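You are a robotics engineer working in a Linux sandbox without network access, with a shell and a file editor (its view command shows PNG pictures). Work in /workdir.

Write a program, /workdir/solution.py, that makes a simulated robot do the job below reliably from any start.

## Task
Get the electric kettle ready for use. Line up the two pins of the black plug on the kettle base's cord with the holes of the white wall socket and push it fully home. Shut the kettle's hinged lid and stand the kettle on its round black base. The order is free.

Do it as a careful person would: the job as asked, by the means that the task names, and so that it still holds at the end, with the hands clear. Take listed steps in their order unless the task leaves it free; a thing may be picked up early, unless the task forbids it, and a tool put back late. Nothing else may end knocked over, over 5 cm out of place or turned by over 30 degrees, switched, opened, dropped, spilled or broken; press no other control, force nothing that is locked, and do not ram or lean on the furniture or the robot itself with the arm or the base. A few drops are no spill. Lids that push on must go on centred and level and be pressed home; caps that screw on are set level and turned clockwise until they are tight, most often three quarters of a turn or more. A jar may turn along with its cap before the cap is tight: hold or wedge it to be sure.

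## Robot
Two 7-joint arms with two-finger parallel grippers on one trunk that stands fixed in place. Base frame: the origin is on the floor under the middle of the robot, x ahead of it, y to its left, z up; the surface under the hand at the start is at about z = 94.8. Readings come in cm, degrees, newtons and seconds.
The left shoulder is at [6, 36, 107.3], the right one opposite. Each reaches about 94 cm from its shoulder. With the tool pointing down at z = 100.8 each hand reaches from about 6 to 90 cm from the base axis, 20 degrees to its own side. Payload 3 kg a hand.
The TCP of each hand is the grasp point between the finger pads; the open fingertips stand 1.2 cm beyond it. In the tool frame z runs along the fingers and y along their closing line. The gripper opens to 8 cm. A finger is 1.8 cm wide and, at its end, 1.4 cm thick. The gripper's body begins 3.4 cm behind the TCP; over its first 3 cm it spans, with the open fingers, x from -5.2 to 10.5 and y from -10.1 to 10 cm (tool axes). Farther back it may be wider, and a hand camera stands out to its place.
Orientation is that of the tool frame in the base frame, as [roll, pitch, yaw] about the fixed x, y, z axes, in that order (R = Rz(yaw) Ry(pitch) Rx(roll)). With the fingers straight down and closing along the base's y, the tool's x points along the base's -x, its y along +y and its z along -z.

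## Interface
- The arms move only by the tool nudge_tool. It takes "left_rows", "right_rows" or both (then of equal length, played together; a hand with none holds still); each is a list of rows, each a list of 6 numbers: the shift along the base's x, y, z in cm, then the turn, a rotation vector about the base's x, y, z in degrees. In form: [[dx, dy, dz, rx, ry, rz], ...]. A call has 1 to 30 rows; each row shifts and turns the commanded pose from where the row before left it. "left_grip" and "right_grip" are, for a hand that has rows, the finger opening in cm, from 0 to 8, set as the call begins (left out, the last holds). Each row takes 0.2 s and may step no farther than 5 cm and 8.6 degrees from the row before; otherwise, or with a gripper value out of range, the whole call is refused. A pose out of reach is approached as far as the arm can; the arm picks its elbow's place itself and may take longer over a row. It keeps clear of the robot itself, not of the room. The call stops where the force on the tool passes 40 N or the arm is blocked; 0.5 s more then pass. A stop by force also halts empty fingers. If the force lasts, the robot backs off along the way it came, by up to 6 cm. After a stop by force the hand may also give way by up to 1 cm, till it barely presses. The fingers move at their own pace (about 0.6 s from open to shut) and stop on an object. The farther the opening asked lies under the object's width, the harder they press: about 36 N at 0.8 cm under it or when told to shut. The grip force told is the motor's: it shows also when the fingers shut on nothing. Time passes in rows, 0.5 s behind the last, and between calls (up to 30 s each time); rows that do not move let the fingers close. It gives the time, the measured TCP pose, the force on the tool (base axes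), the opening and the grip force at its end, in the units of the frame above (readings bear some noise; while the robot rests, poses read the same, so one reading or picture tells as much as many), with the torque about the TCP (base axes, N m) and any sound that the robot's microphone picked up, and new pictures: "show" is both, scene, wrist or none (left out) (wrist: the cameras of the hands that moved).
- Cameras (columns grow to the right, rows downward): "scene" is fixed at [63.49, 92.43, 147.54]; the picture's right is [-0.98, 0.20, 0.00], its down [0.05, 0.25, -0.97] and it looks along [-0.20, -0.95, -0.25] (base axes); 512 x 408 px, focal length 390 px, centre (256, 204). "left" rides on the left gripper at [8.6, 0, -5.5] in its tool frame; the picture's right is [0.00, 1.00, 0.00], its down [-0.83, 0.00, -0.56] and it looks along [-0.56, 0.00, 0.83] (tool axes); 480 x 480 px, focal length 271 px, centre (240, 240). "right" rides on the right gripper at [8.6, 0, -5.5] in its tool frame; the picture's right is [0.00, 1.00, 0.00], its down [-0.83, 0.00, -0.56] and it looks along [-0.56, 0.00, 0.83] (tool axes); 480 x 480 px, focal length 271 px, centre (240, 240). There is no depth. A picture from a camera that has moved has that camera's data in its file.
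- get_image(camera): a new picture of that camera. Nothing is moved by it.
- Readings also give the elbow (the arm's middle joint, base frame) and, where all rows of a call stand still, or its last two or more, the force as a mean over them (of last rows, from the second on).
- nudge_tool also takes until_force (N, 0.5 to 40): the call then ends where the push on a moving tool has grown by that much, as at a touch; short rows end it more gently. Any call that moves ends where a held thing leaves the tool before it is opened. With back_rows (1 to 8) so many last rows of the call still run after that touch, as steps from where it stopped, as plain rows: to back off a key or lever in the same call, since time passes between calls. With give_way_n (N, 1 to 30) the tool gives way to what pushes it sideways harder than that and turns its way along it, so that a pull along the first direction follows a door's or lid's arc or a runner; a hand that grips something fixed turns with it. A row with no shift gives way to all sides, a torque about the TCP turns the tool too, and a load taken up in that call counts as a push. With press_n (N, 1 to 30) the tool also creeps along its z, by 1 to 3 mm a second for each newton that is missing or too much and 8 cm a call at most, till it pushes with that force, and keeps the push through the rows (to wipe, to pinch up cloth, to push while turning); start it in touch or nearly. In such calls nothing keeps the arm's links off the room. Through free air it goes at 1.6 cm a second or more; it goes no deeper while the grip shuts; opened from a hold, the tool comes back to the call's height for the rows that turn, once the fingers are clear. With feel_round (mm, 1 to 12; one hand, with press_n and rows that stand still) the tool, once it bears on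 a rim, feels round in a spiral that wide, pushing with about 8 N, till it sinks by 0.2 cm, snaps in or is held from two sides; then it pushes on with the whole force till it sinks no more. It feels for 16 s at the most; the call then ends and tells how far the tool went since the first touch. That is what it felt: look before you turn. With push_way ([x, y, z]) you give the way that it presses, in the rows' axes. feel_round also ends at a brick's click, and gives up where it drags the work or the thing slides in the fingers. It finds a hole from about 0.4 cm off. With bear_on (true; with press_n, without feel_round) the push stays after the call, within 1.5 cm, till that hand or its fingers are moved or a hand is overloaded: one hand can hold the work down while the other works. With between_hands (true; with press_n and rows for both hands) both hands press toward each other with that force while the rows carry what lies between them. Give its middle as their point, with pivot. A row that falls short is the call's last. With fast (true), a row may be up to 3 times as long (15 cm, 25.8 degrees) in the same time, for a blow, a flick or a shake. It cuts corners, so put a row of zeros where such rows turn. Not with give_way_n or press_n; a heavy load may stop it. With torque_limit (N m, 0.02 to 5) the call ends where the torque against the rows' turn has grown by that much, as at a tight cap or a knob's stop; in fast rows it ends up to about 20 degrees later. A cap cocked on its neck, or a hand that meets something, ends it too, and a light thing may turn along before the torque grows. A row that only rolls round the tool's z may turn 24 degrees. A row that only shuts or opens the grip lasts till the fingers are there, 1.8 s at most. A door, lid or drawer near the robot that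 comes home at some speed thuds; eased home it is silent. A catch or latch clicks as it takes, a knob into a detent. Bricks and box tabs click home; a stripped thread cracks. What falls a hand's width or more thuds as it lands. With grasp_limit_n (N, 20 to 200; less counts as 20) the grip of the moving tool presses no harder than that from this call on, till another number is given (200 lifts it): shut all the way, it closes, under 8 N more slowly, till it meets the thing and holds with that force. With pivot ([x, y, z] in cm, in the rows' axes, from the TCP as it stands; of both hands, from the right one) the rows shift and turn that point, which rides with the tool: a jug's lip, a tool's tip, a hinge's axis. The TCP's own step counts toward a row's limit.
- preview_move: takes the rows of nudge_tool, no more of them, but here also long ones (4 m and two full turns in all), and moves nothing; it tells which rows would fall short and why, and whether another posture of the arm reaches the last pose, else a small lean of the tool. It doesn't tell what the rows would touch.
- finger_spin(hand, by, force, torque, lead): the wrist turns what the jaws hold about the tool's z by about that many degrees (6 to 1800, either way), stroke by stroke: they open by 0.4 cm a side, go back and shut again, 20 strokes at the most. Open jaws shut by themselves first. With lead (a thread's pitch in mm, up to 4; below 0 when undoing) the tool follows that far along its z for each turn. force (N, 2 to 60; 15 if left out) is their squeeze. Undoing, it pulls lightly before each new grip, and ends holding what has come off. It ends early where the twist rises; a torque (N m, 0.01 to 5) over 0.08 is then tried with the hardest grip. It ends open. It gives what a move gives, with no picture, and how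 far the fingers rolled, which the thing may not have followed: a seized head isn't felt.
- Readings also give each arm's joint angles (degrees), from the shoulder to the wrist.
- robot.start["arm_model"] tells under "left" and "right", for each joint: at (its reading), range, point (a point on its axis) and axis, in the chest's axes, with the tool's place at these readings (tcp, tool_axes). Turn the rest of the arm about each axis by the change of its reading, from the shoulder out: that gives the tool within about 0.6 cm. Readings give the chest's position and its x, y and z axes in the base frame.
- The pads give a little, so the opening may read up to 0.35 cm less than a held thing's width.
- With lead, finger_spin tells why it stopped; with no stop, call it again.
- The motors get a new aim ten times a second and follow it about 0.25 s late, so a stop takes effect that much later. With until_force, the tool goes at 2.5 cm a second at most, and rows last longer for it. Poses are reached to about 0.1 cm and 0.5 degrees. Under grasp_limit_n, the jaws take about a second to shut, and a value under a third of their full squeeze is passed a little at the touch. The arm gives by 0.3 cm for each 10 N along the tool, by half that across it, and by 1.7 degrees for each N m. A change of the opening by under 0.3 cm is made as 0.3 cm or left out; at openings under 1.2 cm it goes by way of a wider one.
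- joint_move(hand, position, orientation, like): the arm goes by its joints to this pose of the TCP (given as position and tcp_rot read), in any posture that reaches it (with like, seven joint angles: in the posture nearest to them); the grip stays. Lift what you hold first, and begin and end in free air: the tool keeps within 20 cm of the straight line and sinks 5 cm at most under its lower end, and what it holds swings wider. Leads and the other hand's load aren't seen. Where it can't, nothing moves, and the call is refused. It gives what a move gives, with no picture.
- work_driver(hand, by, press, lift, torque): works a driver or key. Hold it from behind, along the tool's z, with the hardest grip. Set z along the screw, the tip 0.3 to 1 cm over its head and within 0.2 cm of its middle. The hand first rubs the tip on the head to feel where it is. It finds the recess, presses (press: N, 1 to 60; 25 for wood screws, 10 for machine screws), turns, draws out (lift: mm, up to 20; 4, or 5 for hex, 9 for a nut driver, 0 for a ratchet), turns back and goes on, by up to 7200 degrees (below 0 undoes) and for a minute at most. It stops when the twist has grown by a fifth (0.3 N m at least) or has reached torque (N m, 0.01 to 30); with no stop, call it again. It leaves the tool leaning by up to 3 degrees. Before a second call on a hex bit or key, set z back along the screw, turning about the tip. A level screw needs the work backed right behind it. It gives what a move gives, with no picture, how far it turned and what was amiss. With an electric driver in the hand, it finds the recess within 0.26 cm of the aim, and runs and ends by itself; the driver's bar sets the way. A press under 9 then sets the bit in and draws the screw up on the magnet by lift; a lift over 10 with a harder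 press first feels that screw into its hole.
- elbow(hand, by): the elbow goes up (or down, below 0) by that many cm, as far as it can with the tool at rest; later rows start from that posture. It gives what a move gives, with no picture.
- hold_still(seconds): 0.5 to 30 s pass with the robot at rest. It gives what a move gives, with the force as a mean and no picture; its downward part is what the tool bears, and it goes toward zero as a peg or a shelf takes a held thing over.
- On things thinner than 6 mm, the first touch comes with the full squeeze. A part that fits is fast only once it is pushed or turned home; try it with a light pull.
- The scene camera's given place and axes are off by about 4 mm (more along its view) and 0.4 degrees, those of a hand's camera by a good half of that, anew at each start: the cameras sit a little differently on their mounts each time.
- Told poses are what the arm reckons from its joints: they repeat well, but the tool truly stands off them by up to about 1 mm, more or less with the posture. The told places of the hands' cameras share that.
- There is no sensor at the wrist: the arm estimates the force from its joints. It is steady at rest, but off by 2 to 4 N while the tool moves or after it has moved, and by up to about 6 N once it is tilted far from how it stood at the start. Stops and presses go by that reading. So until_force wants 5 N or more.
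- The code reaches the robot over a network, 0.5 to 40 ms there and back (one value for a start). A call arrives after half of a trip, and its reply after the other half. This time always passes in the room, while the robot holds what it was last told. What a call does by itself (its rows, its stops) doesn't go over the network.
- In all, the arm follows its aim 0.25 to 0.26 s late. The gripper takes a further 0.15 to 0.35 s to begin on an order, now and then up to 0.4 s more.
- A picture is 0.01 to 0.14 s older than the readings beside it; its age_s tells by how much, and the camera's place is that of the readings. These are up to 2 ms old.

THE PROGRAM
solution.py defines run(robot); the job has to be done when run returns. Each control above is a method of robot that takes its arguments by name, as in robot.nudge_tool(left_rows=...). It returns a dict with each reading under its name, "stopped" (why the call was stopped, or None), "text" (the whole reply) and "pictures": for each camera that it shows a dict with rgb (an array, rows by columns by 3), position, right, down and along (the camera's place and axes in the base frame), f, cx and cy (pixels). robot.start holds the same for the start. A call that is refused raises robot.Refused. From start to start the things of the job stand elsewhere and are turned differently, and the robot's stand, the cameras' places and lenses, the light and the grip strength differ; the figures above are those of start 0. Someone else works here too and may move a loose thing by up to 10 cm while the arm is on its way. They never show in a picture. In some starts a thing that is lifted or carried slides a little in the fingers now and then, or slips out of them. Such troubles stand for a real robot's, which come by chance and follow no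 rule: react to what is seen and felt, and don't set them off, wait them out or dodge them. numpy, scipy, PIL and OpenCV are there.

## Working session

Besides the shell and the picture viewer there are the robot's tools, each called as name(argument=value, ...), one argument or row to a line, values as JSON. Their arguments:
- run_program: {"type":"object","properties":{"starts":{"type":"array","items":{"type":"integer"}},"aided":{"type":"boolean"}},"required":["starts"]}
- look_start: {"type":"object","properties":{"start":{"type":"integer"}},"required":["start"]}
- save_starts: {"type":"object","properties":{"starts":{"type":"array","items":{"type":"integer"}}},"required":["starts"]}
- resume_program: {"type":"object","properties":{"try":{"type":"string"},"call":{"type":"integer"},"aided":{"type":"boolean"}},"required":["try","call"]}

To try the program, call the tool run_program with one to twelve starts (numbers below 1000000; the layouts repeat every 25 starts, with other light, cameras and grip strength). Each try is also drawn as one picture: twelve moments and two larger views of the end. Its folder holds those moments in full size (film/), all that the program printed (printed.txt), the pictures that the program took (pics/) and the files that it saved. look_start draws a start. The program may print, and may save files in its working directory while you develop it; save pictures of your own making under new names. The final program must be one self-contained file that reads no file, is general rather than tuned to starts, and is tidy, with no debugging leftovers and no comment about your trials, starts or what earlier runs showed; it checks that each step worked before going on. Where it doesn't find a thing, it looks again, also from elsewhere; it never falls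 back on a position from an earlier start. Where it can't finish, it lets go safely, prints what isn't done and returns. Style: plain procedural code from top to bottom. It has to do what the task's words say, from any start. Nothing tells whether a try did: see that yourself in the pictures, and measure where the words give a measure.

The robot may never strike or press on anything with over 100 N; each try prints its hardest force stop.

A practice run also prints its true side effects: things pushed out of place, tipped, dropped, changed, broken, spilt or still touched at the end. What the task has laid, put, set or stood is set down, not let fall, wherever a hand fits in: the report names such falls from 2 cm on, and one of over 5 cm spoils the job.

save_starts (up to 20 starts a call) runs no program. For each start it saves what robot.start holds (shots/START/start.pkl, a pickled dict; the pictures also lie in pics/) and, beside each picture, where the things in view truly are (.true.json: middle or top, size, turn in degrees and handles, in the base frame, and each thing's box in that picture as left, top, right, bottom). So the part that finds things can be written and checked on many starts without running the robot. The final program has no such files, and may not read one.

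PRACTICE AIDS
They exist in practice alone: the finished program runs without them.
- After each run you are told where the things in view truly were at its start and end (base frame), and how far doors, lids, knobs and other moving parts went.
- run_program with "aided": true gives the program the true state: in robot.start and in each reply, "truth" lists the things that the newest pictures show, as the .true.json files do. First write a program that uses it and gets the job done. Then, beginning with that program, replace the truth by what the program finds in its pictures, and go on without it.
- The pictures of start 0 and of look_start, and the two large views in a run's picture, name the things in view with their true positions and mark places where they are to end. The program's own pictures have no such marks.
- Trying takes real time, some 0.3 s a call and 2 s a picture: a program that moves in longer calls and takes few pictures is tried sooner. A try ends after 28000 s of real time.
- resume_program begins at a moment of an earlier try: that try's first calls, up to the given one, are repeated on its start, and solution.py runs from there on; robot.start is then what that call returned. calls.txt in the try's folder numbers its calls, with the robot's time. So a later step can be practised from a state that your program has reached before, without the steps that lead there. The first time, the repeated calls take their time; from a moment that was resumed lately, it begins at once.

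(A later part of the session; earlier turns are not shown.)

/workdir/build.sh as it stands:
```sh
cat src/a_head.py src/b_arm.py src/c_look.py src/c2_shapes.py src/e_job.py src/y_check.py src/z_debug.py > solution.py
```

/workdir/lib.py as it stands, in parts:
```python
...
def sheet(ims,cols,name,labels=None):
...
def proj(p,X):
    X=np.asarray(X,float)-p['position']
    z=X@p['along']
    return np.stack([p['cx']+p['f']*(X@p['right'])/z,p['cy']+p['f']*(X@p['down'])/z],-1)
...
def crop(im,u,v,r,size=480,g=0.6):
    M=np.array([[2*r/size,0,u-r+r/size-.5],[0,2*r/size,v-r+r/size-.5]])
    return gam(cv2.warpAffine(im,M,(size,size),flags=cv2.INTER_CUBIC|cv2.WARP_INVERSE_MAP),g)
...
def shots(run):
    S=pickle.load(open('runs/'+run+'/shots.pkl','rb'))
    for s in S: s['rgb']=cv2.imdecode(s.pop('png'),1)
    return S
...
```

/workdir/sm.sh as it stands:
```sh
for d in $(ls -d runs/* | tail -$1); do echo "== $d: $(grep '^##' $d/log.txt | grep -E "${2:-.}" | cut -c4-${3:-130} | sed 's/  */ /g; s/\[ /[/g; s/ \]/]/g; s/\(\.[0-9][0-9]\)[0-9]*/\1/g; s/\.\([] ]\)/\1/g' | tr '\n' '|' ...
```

View /workdir/v/a.png

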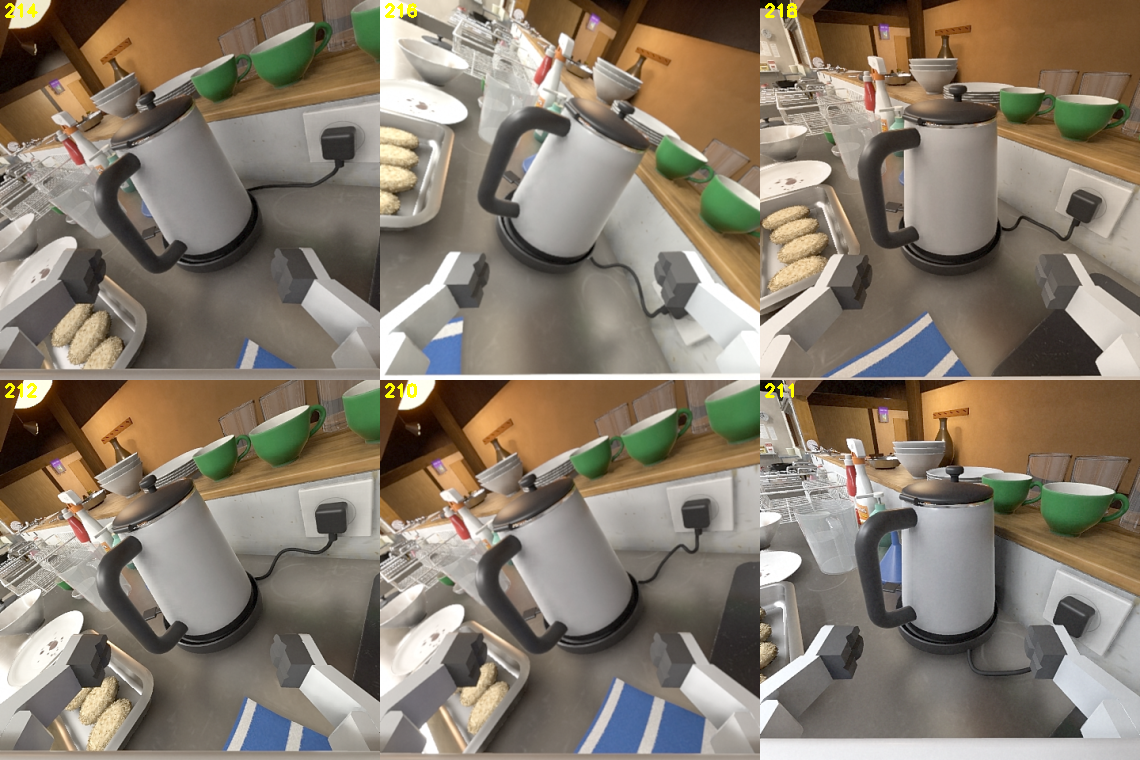

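run_program(
  starts=[300,302,307,309,313,320],
)

```text
start 300: the program ran to its end; ended at 358 s after 232 calls; force stops 0; side effects: none; picture: runs/027_start300/film.png
truly, at the start (base frame, cm): kettle plug middle [77.6, -12.7, 96.9], turned -76.0 degrees; wall socket middle [95.2, -16.5, 103.6], turned -90.0 degrees; kettle lid middle [27.4, 22.7, 120.4], turned to 82.0 degrees (shut 0.0, open 82.0); kettle middle [28.8, 21.0, 104.6], turned 129.0 degrees; kettle base top [78.8, -33.0, 98.3], turned 56.0 degrees; light switch rocker middle [93.4, -42.0, 134.3], turned to 7.0 degrees (shut -7.0, open 7.0); dish cloth middle [58.2, -22.2, 94.9], its own corners [[47.8, -11.3, 95.1], [47.2, -32.0, 94.9], [68.1, -32.7, 94.9], [68.6, -12.0, 94.9]], 100% lying open; kettle base middle [78.8, -33.0, 97.8], turned 56.0 degrees; kettle base cord middle [73.5, -17.7, 97.7]; kitchen scale middle [80.0, -30.0, 95.7], turned -90.0 degrees
truly, at the end (base frame, cm): kettle plug middle [93.8, -16.5, 103.6], turned -90.0 degrees; wall socket middle [95.2, -16.5, 103.6], turned -90.0 degrees; kettle lid middle [81.5, -34.6, 118.1], turned to -0.0 degrees (shut 0.0, open 82.0); kettle middle [78.7, -35.0, 108.0], turned -170.0 degrees; kettle switch middle [74.7, -25.9, 100.4], turned to 0.0 degrees (shut 0.0, open 14.0); teacup middle [102.0, -22.0, 113.1], turned -40.0 degrees; light switch rocker middle [93.4, -42.0, 134.3], turned to 7.0 degrees (shut -7.0, open 7.0); teacup middle [102.0, -9.5, 113.1], turned -50.0 degrees; dish cloth middle [58.2, -22.2, 94.9], its own corners [[47.8, -11.3, 95.1], [47.2, -32.0, 94.9], [68.1, -32.7, 94.9], [68.6, -12.0, 94.9]], 100% lying open; kitchen scale middle [80.0, -30.0, 95.7], turned -90.0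 degrees; kettle base cord middle [90.4, -20.4, 97.4]; kitchen scale tare button middle [71.4, -35.5, 96.7], slid to -0.0 (shut 0.0, open 0.2); kettle base middle [81.6, -34.6, 97.7], turned 6.0 degrees; breaded croquette middle [56.5, 2.0, 96.2]; teacup middle [102.0, 3.0, 113.1], turned -60.0 degrees; breaded croquette middle [57.4, 7.4, 96.2]
truly, parts that move: kettle lid turns from 0 (shut) to 82 (open) degrees: 82 at the start, -0 to 82 on the way, -0 at the end; light switch rocker turns from -7 (shut) to 7 (open) degrees: 7 at the start, 7 to 7 on the way, 7 at the end; kettle switch turns from 0 (shut) to 14 (open) degrees: 0 at the start, 0 to 0 on the way, 0 at the end; soap pump slides from 0 (shut) to 14 (open) mm: -0 at the start, -0 to -0 on the way, -0 at the end; kitchen scale tare button slides from 0 (shut) to 2 (open) mm: -0 at the start, -0 to -0 on the way, -0 at the end

start 302: the program ran to its end; ended at 524 s after 325 calls; force stops 0; side effects: none; picture: runs/027_start302/film.png
truly, at the start (base frame, cm): kettle plug middle [77.5, -27.9, 96.9], turned 29.0 degrees; wall socket middle [100.2, -26.5, 103.6], turned -90.0 degrees; kettle lid middle [33.6, 11.0, 120.4], turned to 81.8 degrees (shut 0.0, open 82.0); kettle middle [34.9, 9.2, 104.6], turned 123.0 degrees; kettle base top [89.9, -13.6, 96.5], turned -169.0 degrees; kettle switch middle [41.6, 16.5, 97.0], turned to 0.0 degrees (shut 0.0, open 14.0)
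truly, at the end (base frame, cm): kettle plug middle [98.8, -26.5, 103.6], turned -91.0 degrees; wall socket middle [100.2, -26.5, 103.6], turned -90.0 degrees; kettle lid middle [91.1, -12.5, 116.3], turned to -0.0 degrees (shut 0.0, open 82.0); kettle middle [88.3, -12.9, 106.2], turned -170.0 degrees; kitchen scale tare button middle [76.4, -45.5, 96.7], slid to -0.0 (shut 0.0, open 0.2); light switch rocker middle [98.4, -52.0, 134.3], turned to 7.0 degrees (shut -7.0, open 7.0); kitchen scale middle [85.0, -40.0, 95.7], turned -90.0 degrees; dish cloth middle [63.2, -32.2, 94.9], its own corners [[52.8, -21.3, 95.1], [52.2, -42.0, 94.9], [73.1, -42.7, 94.9], [73.6, -22.0, 94.9]], 100% lying open; kettle base cord middle [92.2, -24.7, 97.5]; teacup middle [107.0, -32.0, 113.1], turned -40.0 degrees; teacup middle [107.0, -19.5, 113.1], turned -50.0 degrees; kettle base middle [91.0, -12.5, 95.9], turned -150.0 degrees; breaded croquette middle [61.5, -8.0, 96.2]; kettle switch middle [84.3, -3.8, 98.6], turned to 0.0 degrees (shut 0.0, open 14.0); teacup middle [107.0, -7.0, 113.1], turned -60.0 degrees; breaded croquette middle [62.4, -2.6, 96.2]
truly, parts that move: kettle lid turns from 0 (shut) to 82 (open) degrees: 81.8 at the start, -0 to 81.8 on the way, -0 at the end; kettle switch turns from 0 (shut) to 14 (open) degrees: 0 at the start, 0 to 0 on the way, 0 at the end; kitchen scale tare button slides from 0 (shut) to 2 (open) mm: -0 at the start, -0 to -0 on the way, -0 at the end; light switch rocker turns from -7 (shut) to 7 (open) degrees: 7 at the start, 7 to 7 on the way, 7 at the end

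start 307: the program ran to its end; ended at 376 s after 234 calls; force stops 0; side effects: none; picture: runs/027_start307/film.png
truly, at the start (base frame, cm): kettle plug middle [78.2, -21.2, 96.9], turned 80.0 degrees; wall socket middle [95.2, -21.5, 103.6], turned -90.0 degrees; kettle lid middle [37.9, -1.3, 120.4], turned to 81.8 degrees (shut 0.0, open 82.0); kettle middle [38.0, -3.5, 104.6], turned 93.0 degrees; kettle base top [78.0, -5.2, 96.5], turned -90.0 degrees
truly, at the end (base frame, cm): kettle plug middle [93.7, -21.5, 103.6], turned -91.0 degrees; wall socket middle [95.2, -21.5, 103.6], turned -90.0 degrees; kettle lid middle [79.7, -6.2, 116.3], turned to -0.0 degrees (shut 0.0, open 82.0); kettle middle [76.9, -6.6, 106.2], turned -170.0 degrees; kitchen scale tare button middle [71.4, -40.5, 96.7], slid to -0.0 (shut 0.0, open 0.2); dish cloth middle [58.2, -27.2, 94.9], its own corners [[47.8, -16.4, 95.1], [47.2, -37.0, 94.9], [68.1, -37.7, 94.9], [68.6, -17.0, 94.9]], 100% lying open; kitchen scale middle [80.0, -35.0, 95.7], turned -90.0 degrees; teacup middle [102.0, -27.0, 113.1], turned -40.0 degrees; kettle base cord middle [91.6, -16.0, 97.7]; kettle base middle [79.9, -5.9, 95.9], turned -74.0 degrees; teacup middle [102.0, -14.5, 113.1], turned -50.0 degrees; breaded croquette middle [56.5, -3.0, 96.2]; kettle switch middle [72.8, 2.4, 98.6], turned to 0.0 degrees (shut 0.0, open 14.0); breaded croquette middle [57.4, 2.4, 96.2]; teacup middle [102.0, -2.0, 113.1], turned -60.0 degrees; steel pan middle [56.5, 5.0, 96.8], turned -90.0 degrees
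truly, parts that move: kettle lid turns from 0 (shut) to 82 (open) degrees: 81.8 at the start, -0 to 81.8 on the way, -0 at the end; kettle switch turns from 0 (shut) to 14 (open) degrees: 0 at the start, 0 to 0 on the way, 0 at the end; kitchen scale tare button slides from 0 (shut) to 2 (open) mm: -0 at the start, -0 to -0 on the way, -0 at the end

start 309: the program ran to its end; ended at 394 s after 248 calls; force stops 0; side effects: none; picture: runs/027_start309/film.png
truly, at the start (base frame, cm): kettle plug middle [76.9, -16.8, 96.8], turned -43.0 degrees; wall socket middle [95.2, -16.5, 103.6], turned -90.0 degrees; kettle lid middle [35.2, 13.3, 114.7], turned to -0.0 degrees (shut 0.0, open 82.0); kettle middle [34.7, 16.1, 104.6], turned 101.0 degrees; kettle base top [85.9, -1.9, 96.5], turned -169.0 degrees; measuring jug middle [74.5, 29.0, 102.0], turned -90.0 degrees; side plate middle [56.5, 35.0, 95.8], turned -90.0 degrees; breaded croquette middle [55.7, 18.0, 96.2]; kettle switch middle [43.7, 20.3, 97.0], turned to 0.0 degrees (shut 0.0, open 14.0); soap pump middle [87.3, 37.0, 108.8], slid to -0.0 (shut 0.0, open 1.4); noodle bowl middle [56.5, 55.0, 98.7], turned -90.0 degrees; breaded croquette middle [56.6, 12.7, 96.2]
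truly, at the end (base frame, cm): kettle plug middle [93.8, -16.5, 103.6], turned -90.0 degrees; wall socket middle [95.2, -16.5, 103.6], turned -90.0 degrees; kettle lid middle [85.8, -2.2, 116.3], turned to -0.0 degrees (shut 0.0, open 82.0); kettle middle [83.0, -2.7, 106.2], turned -170.0 degrees; dish cloth middle [58.2, -22.2, 94.9], its own corners [[47.8, -11.3, 95.1], [47.2, -32.0, 94.9], [68.1, -32.7, 94.9], [68.6, -12.0, 94.9]], 100% lying open; kitchen scale middle [80.0, -30.0, 95.7], turned -90.0 degrees; light switch rocker middle [93.4, -42.0, 134.3], turned to 7.0 degrees (shut -7.0, open 7.0); kettle base cord middle [87.2, -15.4, 96.9]; teacup middle [102.0, -22.0, 113.1], turned -40.0 degrees; teacup middle [102.0, -9.5, 113.1], turned -50.0 degrees; breaded croquette middle [56.5, 2.0, 96.2]; kettle base middle [86.0, -1.7, 95.9], turned -149.0 degrees; kettle switch middle [79.0, 6.4, 98.6], turned to 0.0 degrees (shut 0.0, open 14.0); breaded croquette middle [57.4, 7.4, 96.2]; teacup middle [102.0, 3.0, 113.1], turned -60.0 degrees; steel pan middle [56.5, 10.0, 96.8], turned -90.0 degrees
truly, parts that move: kettle lid turns from 0 (shut) to 82 (open) degrees: -0 at the start, -0 to -0 on the way, -0 at the end; kettle switch turns from 0 (shut) to 14 (open) degrees: 0 at the start, 0 to 0 on the way, 0 at the end; soap pump slides from 0 (shut) to 14 (open) mm: -0 at the start, -0 to -0 on the way, -0 at the end; light switch rocker turns from -7 (shut) to 7 (open) degrees: 7 at the start, 7 to 7 on the way, 7 at the end; kitchen scale tare button slides from 0 (shut) to 2 (open) mm: -0 at the start, -0 to -0 on the way, -0 at the end

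start 313: the program ran to its end; ended at 373 s after 228 calls; force stops 0; side effects: none; picture: runs/027_start313/film.png
truly, at the start (base frame, cm): kettle plug middle [63.2, -12.7, 96.9], turned 120.0 degrees; wall socket middle [95.2, -21.5, 103.6], turned -90.0 degrees; kettle lid middle [32.6, 9.5, 120.4], turned to 81.8 degrees (shut 0.0, open 82.0); kettle middle [30.5, 10.2, 104.6], turned -20.0 degrees; kettle base top [84.7, -7.4, 96.5], turned 146.0 degrees; dish cloth middle [58.2, -27.2, 94.9], its own corners [[47.8, -16.4, 95.1], [47.2, -37.0, 94.9], [68.1, -37.7, 94.9], [68.6, -17.0, 94.9]], 100% lying open
truly, at the end (base frame, cm): kettle plug middle [93.7, -21.5, 103.6], turned -91.0 degrees; wall socket middle [95.2, -21.5, 103.6], turned -90.0 degrees; kettle lid middle [85.6, -8.6, 116.3], turned to -0.0 degrees (shut 0.0, open 82.0); kettle middle [82.9, -9.1, 106.2], turned -170.0 degrees; light switch rocker middle [93.3, -47.0, 134.3], turned to 7.0 degrees (shut -7.0, open 7.0); teacup middle [102.0, -27.0, 113.1], turned -40.0 degrees; kitchen scale tare button middle [71.4, -40.5, 96.7], slid to -0.0 (shut 0.0, open 0.2); kitchen scale middle [80.0, -35.0, 95.7], turned -90.0 degrees; dish cloth middle [58.2, -27.2, 94.9], its own corners [[47.8, -16.4, 95.1], [47.2, -37.0, 94.9], [68.1, -37.7, 94.9], [68.6, -17.0, 94.9]], 100% lying open; kettle base cord middle [88.8, -20.3, 97.3]; teacup middle [102.0, -14.5, 113.1], turned -50.0 degrees; kettle base middle [86.0, -8.4, 95.9], turned -141.0 degrees; kettle switch middle [78.9, 0.1, 98.6], turned to 0.0 degrees (shut 0.0, open 14.0); teacup middle [102.0, -2.0, 113.1], turned -60.0 degrees; breaded croquette middle [56.5, -3.0, 96.2]; tumbler middle [113.0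, -20.0, 114.6], turned -90.0 degrees
truly, parts that move: kettle lid turns from 0 (shut) to 82 (open) degrees: 81.8 at the start, -0 to 81.8 on the way, -0 at the end; kettle switch turns from 0 (shut) to 14 (open) degrees: 0 at the start, 0 to 0 on the way, 0 at the end; light switch rocker turns from -7 (shut) to 7 (open) degrees: 7 at the start, 7 to 7 on the way, 7 at the end; kitchen scale tare button slides from 0 (shut) to 2 (open) mm: -0 at the start, -0 to -0 on the way, -0 at the end

start 320: the program ran to its end; ended at 581 s after 369 calls; force stops 0; side effects: none; picture: runs/027_start320/film.png
truly, at the start (base frame, cm): kettle plug middle [71.7, -30.9, 96.9], turned 12.0 degrees; wall socket middle [95.2, -31.5, 103.6], turned -90.0 degrees; kettle lid middle [33.6, 9.9, 120.4], turned to 81.8 degrees (shut 0.0, open 82.0); kettle middle [32.5, 8.1, 104.6], turned 58.0 degrees; kettle base top [83.3, -17.0, 96.5], turned -169.0 degrees; kettle switch middle [41.9, 4.9, 97.0], turned to 0.0 degrees (shut 0.0, open 14.0); side plate middle [56.5, 20.0, 95.8], turned -90.0 degrees; breaded croquette middle [55.7, 3.0, 96.2]; dish cloth middle [58.2, -37.2, 94.9], its own corners [[47.8, -26.3, 95.1], [47.2, -47.0, 94.9], [68.1, -47.7, 94.9], [68.6, -27.0, 94.9]], 100% lying open
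truly, at the end (base frame, cm): kettle plug middle [93.8, -31.5, 103.6], turned -89.0 degrees; wall socket middle [95.2, -31.5, 103.6], turned -90.0 degrees; kettle lid middle [83.8, -17.6, 116.3], turned to -0.0 degrees (shut 0.0, open 82.0); kettle middle [81.1, -18.1, 106.2], turned -170.0 degrees; teacup middle [102.0, -37.0, 113.1], turned -40.0 degrees; kitchen scale tare button middle [71.4, -50.6, 96.7], slid to -0.0 (shut 0.0, open 0.2); kitchen scale middle [80.0, -45.1, 95.7], turned -90.0 degrees; kettle base cord middle [86.7, -30.5, 96.8]; dish cloth middle [58.3, -37.2, 94.9], its own corners [[47.8, -26.3, 95.1], [47.2, -47.0, 94.9], [68.1, -47.7, 94.9], [68.6, -27.0, 94.9]], 100% lying open; teacup middle [102.0, -24.5, 113.1], turned -50.0 degrees; kettle base middle [83.9, -17.1, 95.9], turned -146.0 degrees; kettle switch middle [77.0, -9.0, 98.6], turned to 0.0 degrees (shut 0.0, open 14.0); teacup middle [102.0, -12.0, 113.1], turned -60.0 degrees; breaded croquette middle [56.5, -13.0, 96.2]; tumbler middle [113.0, -30.0, 114.6], turned -90.0 degrees; sponge middle [52.0, 59.0, 96.4]
truly, parts that move: kettle lid turns from 0 (shut) to 82 (open) degrees: 81.8 at the start, -0 to 81.8 on the way, -0 at the end; kettle switch turns from 0 (shut) to 14 (open) degrees: 0 at the start, 0 to 0 on the way, 0 at the end; soap pump slides from 0 (shut) to 14 (open) mm: -0 at the start, -0 to -0 on the way, -0 at the end; kitchen scale tare button slides from 0 (shut) to 2 (open) mm: -0 at the start, -0 to -0 on the way, -0 at the end
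```

```bash
cd /workdir && sh sm.sh 6 'TROU|CAU|FEEL|pushed|seated|kettle_grasp|Not|before|Trace|REFUSED|plug_gap'
```

```text
== runs/027_start300: 102 pushed snap [-16.2 -5.2 0.1]|112 plug_gap 0.92 [-0.1 0.03 0.03] [-0.18 0.96 -0.06]|225 seated 0.67 [0.24 0.23 0.23] 1.07 0.11|232 plug_gap 0.90 [-0.11 0.06 0.13] [-3.51 -6.49 -1.57]|
== runs/027_start302: 99 pushed [-35.4 1.5 -2.9]|110 plug_gap 0.91 [1.12 0.06 -0.17] [-0.13 3.92 -0.33]|125 pushed [-38.6 -2.6 -1.8]|135 plug_gap 0.92 [1.07 0.02 -0.17] [-0.09 3.95 -0.54]|135 TROUBLE plug_in the plug is not home|144 plug_gap 0.92 [1.06 0.03 -0.15] [-0.41 3.87 -1.47]|151 plug_gap 0.92 [1.03 0 -0.13] [-0.36 4 -1.53]|169 pushed snap [-25.1 -0.5 -6.6]|179 plug_gap 0.92 [0 0.04 -0.03] [-0.11 1.46 -0.53]|203 TROUBLE stand_kettle the kettle is not between the fingers|287 kettle_grasp 0.66 [8.19 -0.24 16.92] 1.77|319 seated 0.76 [0.32 0.29 -0.25] 0.58 0.10|325 plug_gap 0.86 [-0.12 -0 0.12] [2.32 -5.95 0]|
== runs/027_start307: 99 pushed snap [-18.4 -0.5 -1.9]|109 plug_gap 0.92 [-0.11 -0.01 -0.08] [0.18 0.84 -0.63]|134 TROUBLE stand_kettle the kettle has been moved|228 seated 0.74 [0.39 0.02 0.12] 0.73 0.09|234 plug_gap 0.88 [-0.29 -0.13 0.02] [2.4 -4.98 0.1]|
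== runs/027_start309: 88 pushed snap [-16.2 -4.3 -0.6]|98 plug_gap 0.92 [-0.05 -0.06 0.05] [-0.02 1.21 0.1]|141 REFUSED {'position': [28.1, 28.5, 132.1], 'like': [65.6, -82.9, -13.4, 143.6, -31.2, 86.4, -81.5]}|158 TROUBLE stand_kettle the kettle has been moved|241 seated 0.76 [0.31 -0.01 -0.18] 0.58 0.10|247 plug_gap 0.86 [-0.3 -0.08 0.43] [2.96 -6.63 1.03]|
== runs/027_start313: 99 pushed snap [-17.3 -3 -4.2]|109 plug_gap 0.92 [0 -0.08 -0.05] [0.35 1.29 -0.2]|138 kettle_grasp 0.47 [8.05 0.06 17.05] 5.59|139 kettle_grasp 0.45 [8.05 0.05 17.05] 5.77|139 TROUBLE stand_kettle the kettle is slipping|221 seated 0.77 [0.29 -0.07 0.2] 0.58 0.09|228 plug_gap 0.88 [-0.1 -0.17 -0.04] [2.85 -4.72 0.32]|
== runs/027_start320: 93 plug_before_socket 0.58 0.99 [0.06 -0.19 -0.16]|95 plug_before_socket 0.56 0.99 [0.09 -0.2 -0.18]|116 TROUBLE plug_in the right arm cannot follow the way|126 plug_gap 0.12 [-1.35 0.11 0.02] [-0.19 -5.55 0.19]|211 pushed snap [-20.1 1.2 -1.4]|221 plug_gap 0.92 [0.02 0.09 -0.05] [0.19 1.23 0.7]|246 TROUBLE stand_kettle something is in the fingers' way|289 REFUSED {'position': [27.9, 26.5, 132.2], 'like': [67.9, -80.8, -12.5, 143.4, -31.5, 85.4, -78.5]}|362 seated 0.73 [0.34 -0.12 0.11] 0.36 0.07|368 plug_gap 0.87 [-0.18 -0.02 -0] [2.54 -5.48 1.1]|
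```

```bash
cd /workdir && cat > L.sh <<'EOF'
awk -v a=$2 -v b=$3 '($1>=a && $1<=b) || ($1=="##" && $2>=a && $2<=b)' runs/$1/log.txt | sed -E 's/^([0-9]+) [0-9.]+ ([a-z_]+>)*([a-z_]+>[a-z_]+) /\1 \3 /; s/, /,/g' | cut -c1-${4:-170}
EOF
sh L.sh 027_start302 66 70; sh L.sh 027_start302 83 101; sh L.sh 027_start302 113 126;  sh L.sh 027_start302 153 170
```

```text
66 grasp_plug>pick_plug r [76.97,-27.91,101.61] [58,47,-62,89,24,57,57] F [-0.5,0.7,-1.9] M [-0.15,0.01,0.0] w 4.4   
67 reach>glide r [77.54,-27.58,100.78] [56,48,-61,88,24,57,57] F [-2.1,1.0,-3.6] M [-0.19,-0.11,0.14] w 4.4   
68 reach>glide r [77.7,-28.02,98.4] [55,50,-60,89,25,55,57] F [-1.1,1.7,-3.3] M [-0.15,-0.18,-0.01] w 4.4   
69 pick_plug>take r [77.71,-28.02,98.45] [55,50,-60,89,25,55,57] F [-0.7,1.7,-3.6] M [-0.2,-0.09,0.04] w 3.55   
70 follow>take_posture r [77.08,-27.9,100.9] [58,48,-63,89,25,57,56] F [0.0,0.3,-3.6] M [-0.13,-0.17,0.18] w 3.55   
83 follow>take_posture r [83.67,-24.34,102.58] [34,38,-33,85,24,39,-184] F [-0.7,1.4,-0.1] M [0.12,0.08,-0.21] w 3.58   
84 follow>take_posture r [86.08,-24.91,102.82] [33,40,-31,85,26,28,-185] F [-1.7,-0.6,-2.2] M [0.13,-0.05,0.19] w 3.58   
85 follow>take_posture r [88.53,-25.4,103.06] [30,43,-28,83,28,17,-188] F [-3.3,0.9,-3.2] M [0.18,-0.19,-0.01] w 3.58   
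86 follow>take_posture r [91.04,-25.87,103.43] [26,47,-24,79,30,7,-190] F [-1.9,1.3,-2.7] M [0.11,-0.29,-0.01] w 3.58   
87 follow>take_posture r [93.58,-26.35,103.7] [22,52,-18,72,30,-2,-192] F [-2.0,1.0,-2.5] M [0.02,-0.16,-0.07] w 3.57   
88 plug_before_socket>snap r [93.57,-26.37,103.68] [22,52,-18,72,30,-2,-192] F [-2.1,0.9,-2.5] M [0.04,-0.15,-0.08] w 3.57   
89 follow>take_posture r [93.63,-26.43,103.72] [21,51,-19,72,22,2,-185] F [-1.8,2.5,-3.4] M [0.05,-0.25,-0.09] w 3.57   
90 insert_plug>glide r [93.86,-26.43,103.78] [22,52,-21,71,22,6,-184] F [-2.4,1.6,-3.2] M [0.07,-0.11,-0.09] w 3.57   
91 plug_before_socket>snap r [93.87,-26.41,103.76] [22,52,-21,71,22,6,-184] F [-2.3,2.1,-1.9] M [-0.02,0.11,-0.02] w 3.57   
92 insert_plug>glide r [94.76,-26.47,103.72] [21,54,-21,67,21,8,-183] F [-2.3,1.2,-3.2] M [0.1,-0.13,-0.03] w 3.57   
93 insert_plug>glide r [95.91,-26.43,103.91] [20,57,-21,61,20,11,-181] F [-1.0,1.9,-4.1] M [-0.23,-0.25,-0.09] w 3.57  stopped in row 11 (right hand): the force on the to
## 93 went [1.11 0.04 0.13] [-1.   1.9 -4.1]
94 insert_plug>push_home r [95.91,-26.44,103.91] [20,57,-21,61,20,11,-181] F [-9.7,2.5,-2.3] M [-0.18,-0.29,-0.07] w 3.57   
95 insert_plug>push_home r [95.98,-26.42,103.92] [20,57,-21,61,20,11,-181] F [-15.3,1.2,-1.1] M [-0.19,-0.14,-0.06] w 3.57   
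96 insert_plug>push_home r [96.07,-26.44,103.91] [20,58,-21,60,20,11,-181] F [-20.6,2.2,-0.6] M [-0.26,-0.06,-0.08] w 3.57   
97 insert_plug>push_home r [96.21,-26.44,103.9] [20,58,-21,59,20,12,-181] F [-28.4,1.3,-1.5] M [-0.17,-0.1,-0.1] w 3.55   
98 insert_plug>push_home r [96.22,-26.44,103.91] [20,58,-21,59,20,12,-181] F [-31.7,1.3,-2.7] M [-0.16,-0.09,-0.1] w 3.55   
99 insert_plug>push_home r [96.23,-26.45,103.91] [19,58,-21,59,20,12,-181] F [-35.4,1.5,-2.9] M [-0.12,-0.06,-0.1] w 3.55   
## 99 pushed  [-35.4   1.5  -2.9]
100 insert_plug>push_home r [96.23,-26.45,103.9] [19,58,-21,60,20,11,-181] F [-18.4,2.4,-2.7] M [-0.13,-0.11,-0.1] w 3.55   
101 fetch_plug>release r [96.23,-26.46,103.89] [19,58,-21,60,20,11,-181] F [-1.4,3.2,-2.6] M [-0.01,0.03,-0.02] w 7.97   
113 travel>take_posture r [90.94,-28.22,104.73] [7,42,-3,74,-107,21,-13] F [-1.8,1.6,-2.4] M [0.16,-0.08,0.12] w 7.97   
114 travel>take_posture r [89.27,-26.37,103.62] [-5,42,14,77,-156,18,-31] F [-0.3,2.9,-4.7] M [0.23,-0.5,-0.12] w 7.97   
115 plug_in>press_plug r [89.24,-26.38,103.59] [-5,42,14,77,-156,18,-31] F [-1.3,3.9,-3.9] M [0.16,-0.48,-0.21] w 0.0   
116 press_plug>glide r [93.19,-26.32,103.58] [-3,51,12,61,-149,12,-39] F [-1.8,2.8,-3.7] M [0.32,-0.4,-0.06] w 0.0   
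117 press_plug>push_home r [93.46,-26.37,103.59] [-3,52,12,59,-148,11,-40] F [-0.7,4.5,-4.0] M [0.15,-0.39,-0.38] w 0.0   
118 press_plug>push_home r [93.65,-26.41,103.61] [-3,53,11,58,-147,11,-40] F [-2.3,3.2,-4.5] M [0.27,-0.48,-0.13] w 0.0   
119 press_plug>push_home r [93.91,-26.36,103.6] [-2,54,11,57,-146,10,-41] F [-0.7,3.1,-4.9] M [0.12,-0.34,-0.12] w 0.0   
120 press_plug>push_home r [94.16,-26.37,103.61] [-2,54,11,56,-145,10,-42] F [-0.7,2.0,-5.1] M [0.11,-0.51,-0.11] w 0.0   
121 press_plug>push_home r [94.27,-26.4,103.7] [-2,55,10,55,-145,10,-42] F [-7.8,1.5,-2.9] M [0.03,-0.29,-0.3] w 0.0   
122 press_plug>push_home r [94.3,-26.39,103.74] [-2,55,10,54,-145,10,-42] F [-17.9,0.8,-2.3] M [0.09,-0.25,-0.36] w 0.0   
123 press_plug>push_home r [94.31,-26.4,103.75] [-2,55,10,54,-144,9,-42] F [-24.2,-1.2,-2.7] M [0.13,-0.27,-0.41] w 0.0   
124 press_plug>push_home r [94.32,-26.4,103.76] [-2,55,10,54,-145,9,-42] F [-33.8,-2.3,-1.6] M [0.14,-0.31,-0.43] w 0.0   
125 press_plug>push_home r [94.33,-26.39,103.76] [-2,55,10,54,-145,9,-42] F [-38.6,-2.6,-1.8] M [0.14,-0.35,-0.46] w 0.0   
## 125 pushed  [-38.6  -2.6  -1.8]
126 press_plug>push_home r [94.31,-26.38,103.7] [-2,55,10,55,-145,10,-42] F [-14.7,1.2,-2.3] M [0.1,-0.16,-0.44] w 0.0   
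153 travel>take_posture r [91.13,-26.12,108.79] [-6,42,18,74,-115,25,4] F [-1.7,1.9,-4.8] M [0.13,-0.39,0.11] w 8.0   
154 travel>take_posture r [89.25,-26.38,103.65] [-7,42,16,77,-156,18,-33] F [-0.6,4.3,-3.6] M [0.14,-0.17,-0.36] w 8.0   
155 plug_in>press_plug r [89.25,-26.37,103.57] [-7,42,16,77,-156,18,-33] F [-1.3,3.1,-4.4] M [0.22,-0.35,-0.19] w 0.0   
156 press_plug>glide r [93.18,-26.36,103.61] [-4,52,14,61,-149,12,-40] F [-1.7,3.5,-4.9] M [0.2,-0.49,-0.32] w 0.0   
157 press_plug>push_home r [93.43,-26.39,103.59] [-4,52,14,60,-148,12,-41] F [-2.9,2.7,-5.8] M [0.27,-0.51,-0.14] w 0.0   
158 press_plug>push_home r [93.69,-26.38,103.65] [-4,53,13,58,-147,11,-42] F [-0.8,2.7,-2.1] M [0.13,-0.07,-0.33] w 0.0   
159 press_plug>push_home r [93.93,-26.39,103.6] [-4,54,13,57,-146,11,-42] F [-1.3,3.6,-4.1] M [0.27,-0.32,-0.26] w 0.0   
160 press_plug>push_home r [94.14,-26.33,103.62] [-4,54,13,56,-145,10,-43] F [-2.1,3.1,-3.9] M [0.23,-0.32,-0.19] w 0.0   
161 press_plug>push_home r [94.27,-26.38,103.65] [-3,55,12,55,-145,10,-44] F [-5.1,2.6,-5.2] M [0.16,-0.46,-0.27] w 0.0   
162 press_plug>push_home r [94.32,-26.37,103.7] [-3,55,12,55,-144,10,-44] F [-15.7,0.6,-4.6] M [0.11,-0.65,-0.29] w 0.0   
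163 press_plug>push_home r [94.37,-26.36,103.71] [-3,55,12,54,-144,10,-44] F [-25.2,-1.2,-4.9] M [0.14,-0.71,-0.33] w 0.0   
164 press_plug>push_home r [94.43,-26.37,103.67] [-3,56,12,54,-144,9,-44] F [-27.7,-1.2,-5.2] M [0.12,-0.71,-0.33] w 0.0   
165 press_plug>push_home r [94.73,-26.37,103.55] [-3,57,12,52,-142,9,-46] F [-20.6,-1.0,-5.6] M [0.32,-0.39,-0.25] w 0.0   
166 press_plug>push_home r [94.75,-26.37,103.56] [-3,57,11,52,-142,8,-46] F [-30.3,-2.5,-6.5] M [0.31,-0.43,-0.26] w 0.0   
167 press_plug>push_home r [94.85,-26.4,103.54] [-3,57,11,51,-141,8,-47] F [-33.4,-1.4,-7.7] M [0.27,-0.51,-0.36] w 0.0   
168 press_plug>push_home r [95.17,-26.37,103.5] [-2,58,11,49,-139,8,-48] F [-25.8,0.2,-6.4] M [0.15,-0.4,-0.27] w 0.0   
169 press_plug>push_home r [95.27,-26.39,103.5] [-2,59,11,49,-139,7,-49] F [-25.1,-0.5,-6.6] M [0.26,-0.51,-0.38] w 0.0 snap  
## 169 pushed snap [-25.1  -0.5  -6.6]
170 press_plug>push_home r [95.23,-26.39,103.54] [-2,58,11,49,-140,8,-48] F [-2.7,3.6,-5.8] M [0.21,-0.31,-0.33] w 0.0   
```

```bash
cd /workdir && python - <<'EOF'
import lib,cv2,numpy as np
S=lib.shots('027_start302')
ims=[];lab=[]
for s in S:
    if 88<=s['n']<=110 or 171<=s['n']<=179:
        for k in ('position','right','down','along'): s[k]=np.array(s[k])
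        c=np.array([97.2,-26.5,103.6]) if s['n']>92 else np.array([96.5,-26.5,103.6])
        u,v=lib.proj(s,c); r=3.6*s['f']/np.linalg.norm(c-s['position'])
        ims.append(lib.crop(s['rgb'],u,v,r,300,.6)); lab.append(s['n'])
lib.sheet(ims,4,'v/a.png',lab)
EOF
grep -h "went" runs/02[2-7]*/log.txt | sed 's/  */ /g' | cut -c4- | tr '\n' '|'
```

```text
90 went [ 1.26 0.05 -0.17] [-10.2 -1.3 -3.7]|92 went [ 1.18 0.02 -0.13] [-8.4 -1.7 -0.7]|93 went [ 1.36 -0. 0.02] [-7.9 0. 0.9]|93 went [ 1.22 0.05 -0.04] [-13.1 -0.9 2.4]|93 went [ 1.22 0.05 -0.2 ] [-9. -1.4 -4.2]|80 went [ 1.35 0.08 -0.15] [-5.3 0.8 -3.6]|90 went [ 1.36 -0.04 -0.16] [-5.8 1.5 -2.8]|92 went [ 1.21 -0.01 -0.16] [-4. -0.5 -2.9]|95 went [ 1.32 0.05 -0.04] [-7.6 -1. -5.6]|139 went [1.27 0. 0.02] [-3.3 1.9 -1.6]|93 went [1.35 0. 0.02] [-7.8 0.2 -1.5]|92 went [ 1.26 0.04 -0.17] [-10.4 -1.7 -3.5]|90 went [ 1.23 0.02 -0.12] [-13.1 -0.2 -6.2]|91 went [1.32 0.06 0.03] [-1.7 2.1 -0.5]|91 went [ 1.32 -0.01 -0.08] [-8.3 -0.5 -4.2]|94 went [ 1.2 -0.03 -0.15] [-10.5 3.2 -4.9]|90 went [1.36 0.02 0.01] [-7.3 -7.1 -0.9]|92 went [ 1.35 0.04 -0.02] [-7.8 -0.8 1. ]|131 went [1.42 0.04 0.05] [-5.9 0.6 0.2]|87 went [ 1.31 -0.01 -0.08] [-7.3 1.6 -4.2]|93 went [ 1.22 0.05 -0.22] [-8.9 -1.9 -4.7]|123 went [ 1.25 -0.01 -0.14] [-9.5 -2.3 -3.2]|138 went [ 1.05 -0.01 0.03] [ 0.2 1.5 -2.7]|100 went [0.89 0.02 0.13] [-1.2 -0.5 0.1]|96 went [ 1.37 -0.01 0.05] [-7.7 8.4 2.4]|98 went [ 1.36 -0.02 -0.01] [-6. -2. -2.6]|91 went [ 1.35 0.01 -0.03] [-3.1 -4.8 -2.4]|91 went [1.35 0.05 0.01] [-10.1 2.4 0.8]|94 went [1.39 0.04 0.11] [-6.4 -1.4 3.2]|90 went [ 1.34 -0.07 -0.04] [-10.2 -2.3 -1.4]|96 went [1.38 0.02 0.02] [-4.3 -1.3 -0.7]|93 went [1.11 0.04 0.13] [-1. 1.9 -4.1]|93 went [ 1.36 0.07 -0.17] [-6.1 0.2 0. ]|81 went [ 1.27 0.04 -0.13] [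 3.8 -0.8 0.3]|93 went [ 1.35 0.08 -0.17] [-5.7 -1.5 -5.3]|205 went [ 1.42 -0.03 -0.15] [-6.3 1.4 -2.5]|
```

View /workdir/v/a.png

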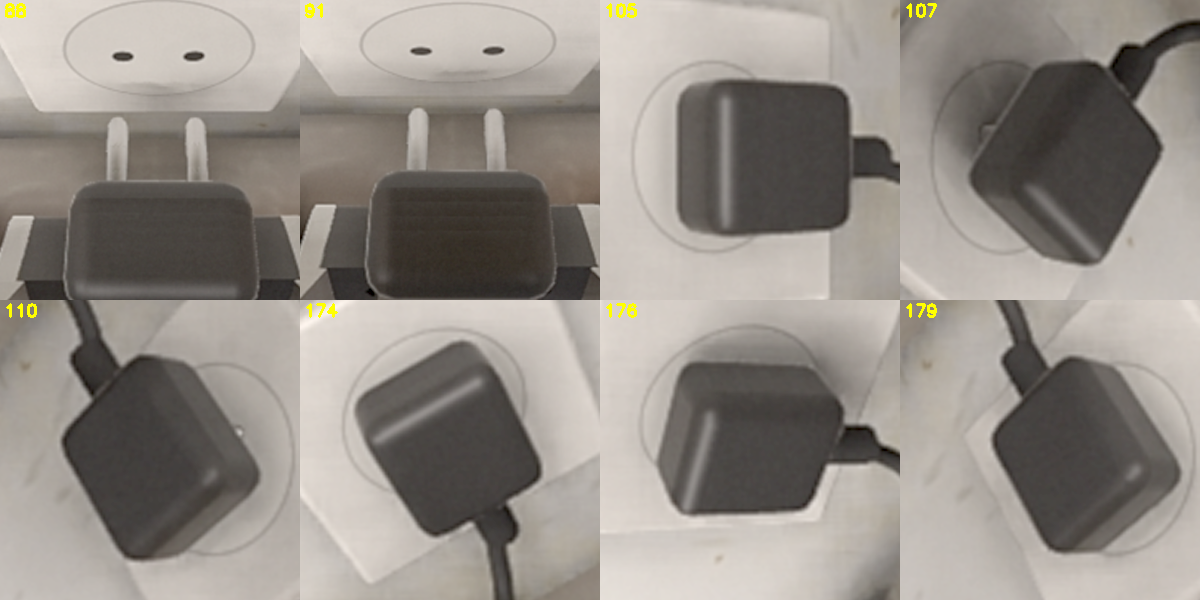

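```bash
cd /workdir && sh L.sh 025_start119 137 163 150; echo; sh L.sh 025_start124 99 113 150; echo; sh L.sh 027_start313 92 100 150; cat rs.sh src/x_init.py
```

```text
137 insert_plug>glide r [94.72,-27.0,103.85] [-30,72,64,62,-43,21,-201] F [-0.8,0.5,-3.0] M [0.28,-0.16,0.29] w 4.2   
138 insert_plug>glide r [95.77,-26.99,103.86] [-28,75,65,57,-42,23,-204] F [0.2,1.5,-2.7] M [0.27,-0.27,0.1] w 4.2  stopped in row 11 (right hand): th
## 138 went [ 1.05 -0.01  0.03] [ 0.2  1.5 -2.7]
139 fetch_plug>insert_plug r [95.92,-26.99,103.85] [-27,74,64,56,-41,24,-204] F [-3.8,0.5,-0.8] M [0.21,-0.15,-0.07] w 4.2  stopped in row 5 (right ha
## 139 FEEL clock: 258.2
140 insert_plug>square_up r [95.91,-26.99,103.85] [-27,74,64,56,-41,24,-204] F [-3.7,1.5,-0.5] M [-0.01,-0.11,-0.04] w 4.26   
141 follow>take_posture r [95.89,-26.62,103.84] [-24,70,55,58,-39,18,-195] F [-4.4,3.3,-1.6] M [0.28,-0.18,0.34] w 4.26   
142 follow>take_posture r [95.88,-26.47,103.82] [-20,65,44,60,-38,13,-184] F [-7.1,4.1,-1.2] M [-0.02,-0.11,0.42] w 4.23   
143 follow>take_posture r [96.0,-26.42,103.86] [-12,60,29,60,-34,10,-172] F [-6.0,2.1,-2.4] M [0.34,-0.27,0.29] w 4.14   
144 insert_plug>square_up r [96.01,-26.45,103.86] [-13,60,30,60,-34,10,-173] F [-4.7,3.8,-2.3] M [0.36,-0.22,0.32] w 4.09   
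145 follow>take_posture r [96.06,-26.35,103.82] [-6,57,18,62,-22,7,-173] F [-4.5,3.5,-3.3] M [0.12,-0.33,0.34] w 4.03   
146 follow>take_posture r [96.02,-26.29,103.83] [4,55,3,63,-11,5,-171] F [-10.2,1.7,-2.7] M [0.34,-0.46,0.44] w 3.92   
147 follow>take_posture r [96.3,-26.55,103.88] [12,56,-10,61,1,7,-170] F [-2.3,-0.9,-2.7] M [0.12,-0.33,0.01] w 3.58  stopped (right hand): the held t
148 square_up>take r [96.3,-26.55,103.88] [12,56,-10,61,1,7,-170] F [-2.3,-1.8,-2.3] M [0.13,-0.35,0.11] w 3.58   
149 insert_plug>push_home r [96.3,-26.55,103.88] [12,56,-10,61,1,7,-170] F [-10.8,-1.4,-2.3] M [0.13,-0.33,0.01] w 3.58   
150 insert_plug>push_home r [96.44,-26.55,103.88] [12,57,-10,60,1,7,-170] F [-15.0,-2.5,-3.1] M [0.1,-0.51,0.0] w 3.58   
151 insert_plug>push_home r [96.51,-26.55,103.87] [12,57,-10,60,1,8,-170] F [-23.3,-3.4,-3.0] M [0.12,-0.55,-0.01] w 3.58   
152 insert_plug>push_home r [96.6,-26.55,103.86] [12,57,-10,59,1,8,-170] F [-30.5,-3.4,-3.0] M [0.11,-0.63,-0.01] w 3.58   
153 insert_plug>push_home r [96.65,-26.55,103.85] [12,58,-10,59,1,8,-170] F [-32.2,-3.5,-2.9] M [0.09,-0.66,-0.01] w 3.58   
154 insert_plug>push_home r [96.7,-26.53,103.83] [12,58,-10,58,1,8,-170] F [-37.5,-4.1,-3.5] M [0.06,-0.69,0.04] w 3.58   
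## 154 pushed  [-37.5  -4.1  -3.5]
155 insert_plug>push_home r [96.7,-26.53,103.82] [12,58,-10,59,0,8,-170] F [-17.9,-2.8,-2.6] M [0.05,-0.65,0.05] w 3.58   
156 insert_plug>release r [96.7,-26.53,103.81] [12,58,-10,59,0,7,-170] F [-2.6,-0.9,-2.6] M [0.15,-0.49,0.12] w 4.17   
157 insert_plug>take r [96.7,-26.53,103.82] [12,58,-10,59,0,7,-170] F [-2.6,-0.8,-2.5] M [0.13,-0.47,0.12] w 3.56   
158 insert_plug>push_home r [96.76,-26.52,103.84] [12,58,-10,58,0,8,-170] F [-22.0,-3.1,-2.8] M [-0.01,-0.6,0.26] w 3.56   
159 insert_plug>push_home r [96.92,-26.52,103.82] [11,58,-10,57,0,9,-170] F [-28.6,-3.4,-3.0] M [-0.11,-0.67,0.28] w 3.56   
160 insert_plug>push_home r [96.97,-26.52,103.81] [11,59,-10,57,0,9,-170] F [-31.8,-2.8,-3.7] M [-0.1,-0.78,0.23] w 3.56   
161 insert_plug>push_home r [97.15,-26.53,103.81] [11,59,-10,56,0,9,-170] F [-24.8,-1.7,-2.5] M [-0.15,-0.71,-0.04] w 3.56   
162 insert_plug>push_home r [97.32,-26.52,103.79] [11,60,-10,55,0,10,-170] F [-24.8,-2.9,-0.6] M [0.1,-0.48,-0.02] w 3.56 snap  
## 162 pushed snap [-24.8  -2.9  -0.6]
163 insert_plug>push_home r [97.32,-26.52,103.79] [11,60,-10,55,0,9,-170] F [-2.0,-1.3,-0.6] M [0.1,-0.43,0.13] w 3.56   

99 insert_plug>glide r [90.21,-21.51,104.47] [-22,52,44,74,-93,25,-112] F [-0.6,-1.6,-1.1] M [0.17,0.26,0.02] w 3.58   
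100 insert_plug>glide r [91.11,-21.52,104.51] [-21,54,44,72,-91,25,-114] F [-1.2,-0.5,0.1] M [0.21,0.15,-0.04] w 3.58  stopped in row 10 (right hand):
## 100 went [0.89 0.02 0.13] [-1.2 -0.5  0.1]
101 fetch_plug>insert_plug r [91.75,-21.57,104.5] [-19,55,43,70,-90,25,-115] F [-1.4,-0.1,-0.7] M [-0.17,-0.05,-0.06] w 3.57  stopped in row 5 (right 
## 101 FEEL clock: 189.8
102 insert_plug>push_home r [91.76,-21.57,104.51] [-19,55,43,69,-90,25,-115] F [-9.7,-1.3,-0.8] M [-0.21,-0.01,-0.05] w 3.57   
103 insert_plug>push_home r [91.77,-21.56,104.52] [-19,55,43,69,-89,25,-115] F [-17.5,-2.6,-1.4] M [-0.2,0.04,-0.07] w 3.57   
104 insert_plug>push_home r [91.83,-21.52,104.54] [-19,55,43,69,-89,25,-116] F [-26.5,-3.9,-1.9] M [-0.22,0.0,-0.13] w 3.57   
105 insert_plug>push_home r [91.85,-21.52,104.54] [-19,55,43,69,-89,25,-116] F [-29.3,-3.3,-2.0] M [-0.23,0.01,-0.12] w 3.57   
106 insert_plug>push_home r [91.88,-21.52,104.54] [-19,55,43,69,-89,25,-116] F [-34.1,-4.6,-1.9] M [-0.22,-0.01,-0.12] w 3.57   
## 106 pushed  [-34.1  -4.6  -1.9]
107 insert_plug>push_home r [91.88,-21.52,104.53] [-19,55,43,69,-89,25,-115] F [-18.6,-2.2,-1.9] M [-0.23,-0.05,-0.09] w 3.57   
108 insert_plug>release r [91.88,-21.54,104.45] [-19,55,43,69,-90,24,-115] F [-0.3,-0.2,0.5] M [0.04,0.06,-0.01] w 4.07   
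109 insert_plug>take r [91.87,-21.55,104.45] [-19,55,43,69,-90,24,-115] F [-0.3,-0.5,0.3] M [0.0,0.06,-0.05] w 3.58   
110 insert_plug>push_home r [92.05,-21.53,104.5] [-19,56,43,68,-88,25,-116] F [-16.5,-3.8,0.9] M [0.08,0.23,0.0] w 3.58   
111 insert_plug>push_home r [92.16,-21.53,104.5] [-19,56,43,68,-88,25,-117] F [-22.2,-4.8,1.1] M [0.06,0.23,0.01] w 3.58   
112 insert_plug>push_home r [92.52,-21.53,104.5] [-18,57,43,67,-88,25,-118] F [-17.9,-2.8,-0.2] M [-0.03,0.03,0.06] w 3.58 snap  
## 112 pushed snap [-17.9  -2.8  -0.2]
113 insert_plug>push_home r [92.51,-21.53,104.48] [-18,56,43,67,-88,25,-117] F [-1.4,-0.5,-0.1] M [-0.01,-0.09,0.07] w 3.58   

92 insert_plug>glide r [90.04,-21.45,103.69] [-14,47,32,76,-152,26,-47] F [-0.6,0.6,-1.5] M [-0.12,-0.04,-0.26] w 3.57   
93 insert_plug>glide r [91.4,-21.42,103.54] [-12,50,31,71,-150,24,-50] F [-5.7,-1.5,-5.3] M [-0.12,0.15,0.1] w 3.57   
## 93 went [ 1.35  0.08 -0.17] [-5.7 -1.5 -5.3]
94 insert_plug>push_home r [91.63,-21.41,103.54] [-12,51,31,70,-150,23,-50] F [-7.1,-1.2,-4.6] M [-0.18,0.09,0.01] w 3.57   
95 insert_plug>push_home r [91.84,-21.44,103.56] [-12,52,31,69,-149,23,-51] F [-7.8,0.2,-5.7] M [-0.19,0.03,-0.09] w 3.57   
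96 insert_plug>push_home r [91.9,-21.42,103.56] [-12,52,31,69,-149,23,-51] F [-12.9,-0.8,-5.2] M [-0.17,0.11,-0.12] w 3.57   
97 insert_plug>push_home r [92.0,-21.44,103.56] [-12,52,30,68,-149,23,-51] F [-18.7,-2.3,-5.0] M [-0.04,-0.11,-0.05] w 3.57   
98 insert_plug>push_home r [92.07,-21.44,103.55] [-11,52,30,68,-148,22,-52] F [-24.6,-4.4,-4.8] M [-0.03,-0.15,-0.07] w 3.57   
99 insert_plug>push_home r [92.36,-21.45,103.58] [-11,53,30,67,-148,22,-52] F [-17.3,-3.0,-4.2] M [-0.08,0.23,0.04] w 3.57 snap  
## 99 pushed snap [-17.3  -3.   -4.2]
100 insert_plug>push_home r [92.36,-21.44,103.58] [-11,53,30,67,-148,22,-52] F [-2.5,-0.3,-5.3] M [-0.07,0.26,0.08] w 3.57   
sh build.sh; cat src/x_init.py >> solution.py; printf '\ndef MAIN(robot):\n    init(robot); %s\n' "$1" >> solution.py

def init(robot,hand='right'):
    warnings.filterwarnings("ignore", "Gimbal lock")
    KNOWN.update({"reading": robot.start, "sounds": "", "hand": hand, "held": None, "doubted": None, "socket": None, "lid open": False})
    d=dict(robot.start,left_tcp_rot=[180,0,180],right_tcp_rot=[180,0,180])
    KNOWN['kettle']=(np.array([30,5,COUNTER]),np.eye(3))
    for h in HANDS: ARMS[h]=build_arm(d,h)
    for h in HANDS:
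        sh=ARMS[h]['point'][0]; o=heading(35*np.sign(sh[1])); 
        ARMS[h]['aside']=plan(h,[(sh+42*o+32*Z,frame(-Z,-o))])[1][0]
    rest(robot,hand,1,show='both')
    KNOWN['kettle']=_tk(); KNOWN['socket']=np.array(_T('wall socket')['centre'])-1.1*X; KNOWN['base']=np.array(_T('kettle base','top')['top'])
    for h in HANDS:
        if reading(h,'grip_width')>7.5: measure_mount(prepare(rest(robot,h,show='wrist')['pictures'][h],h,True),h)
```

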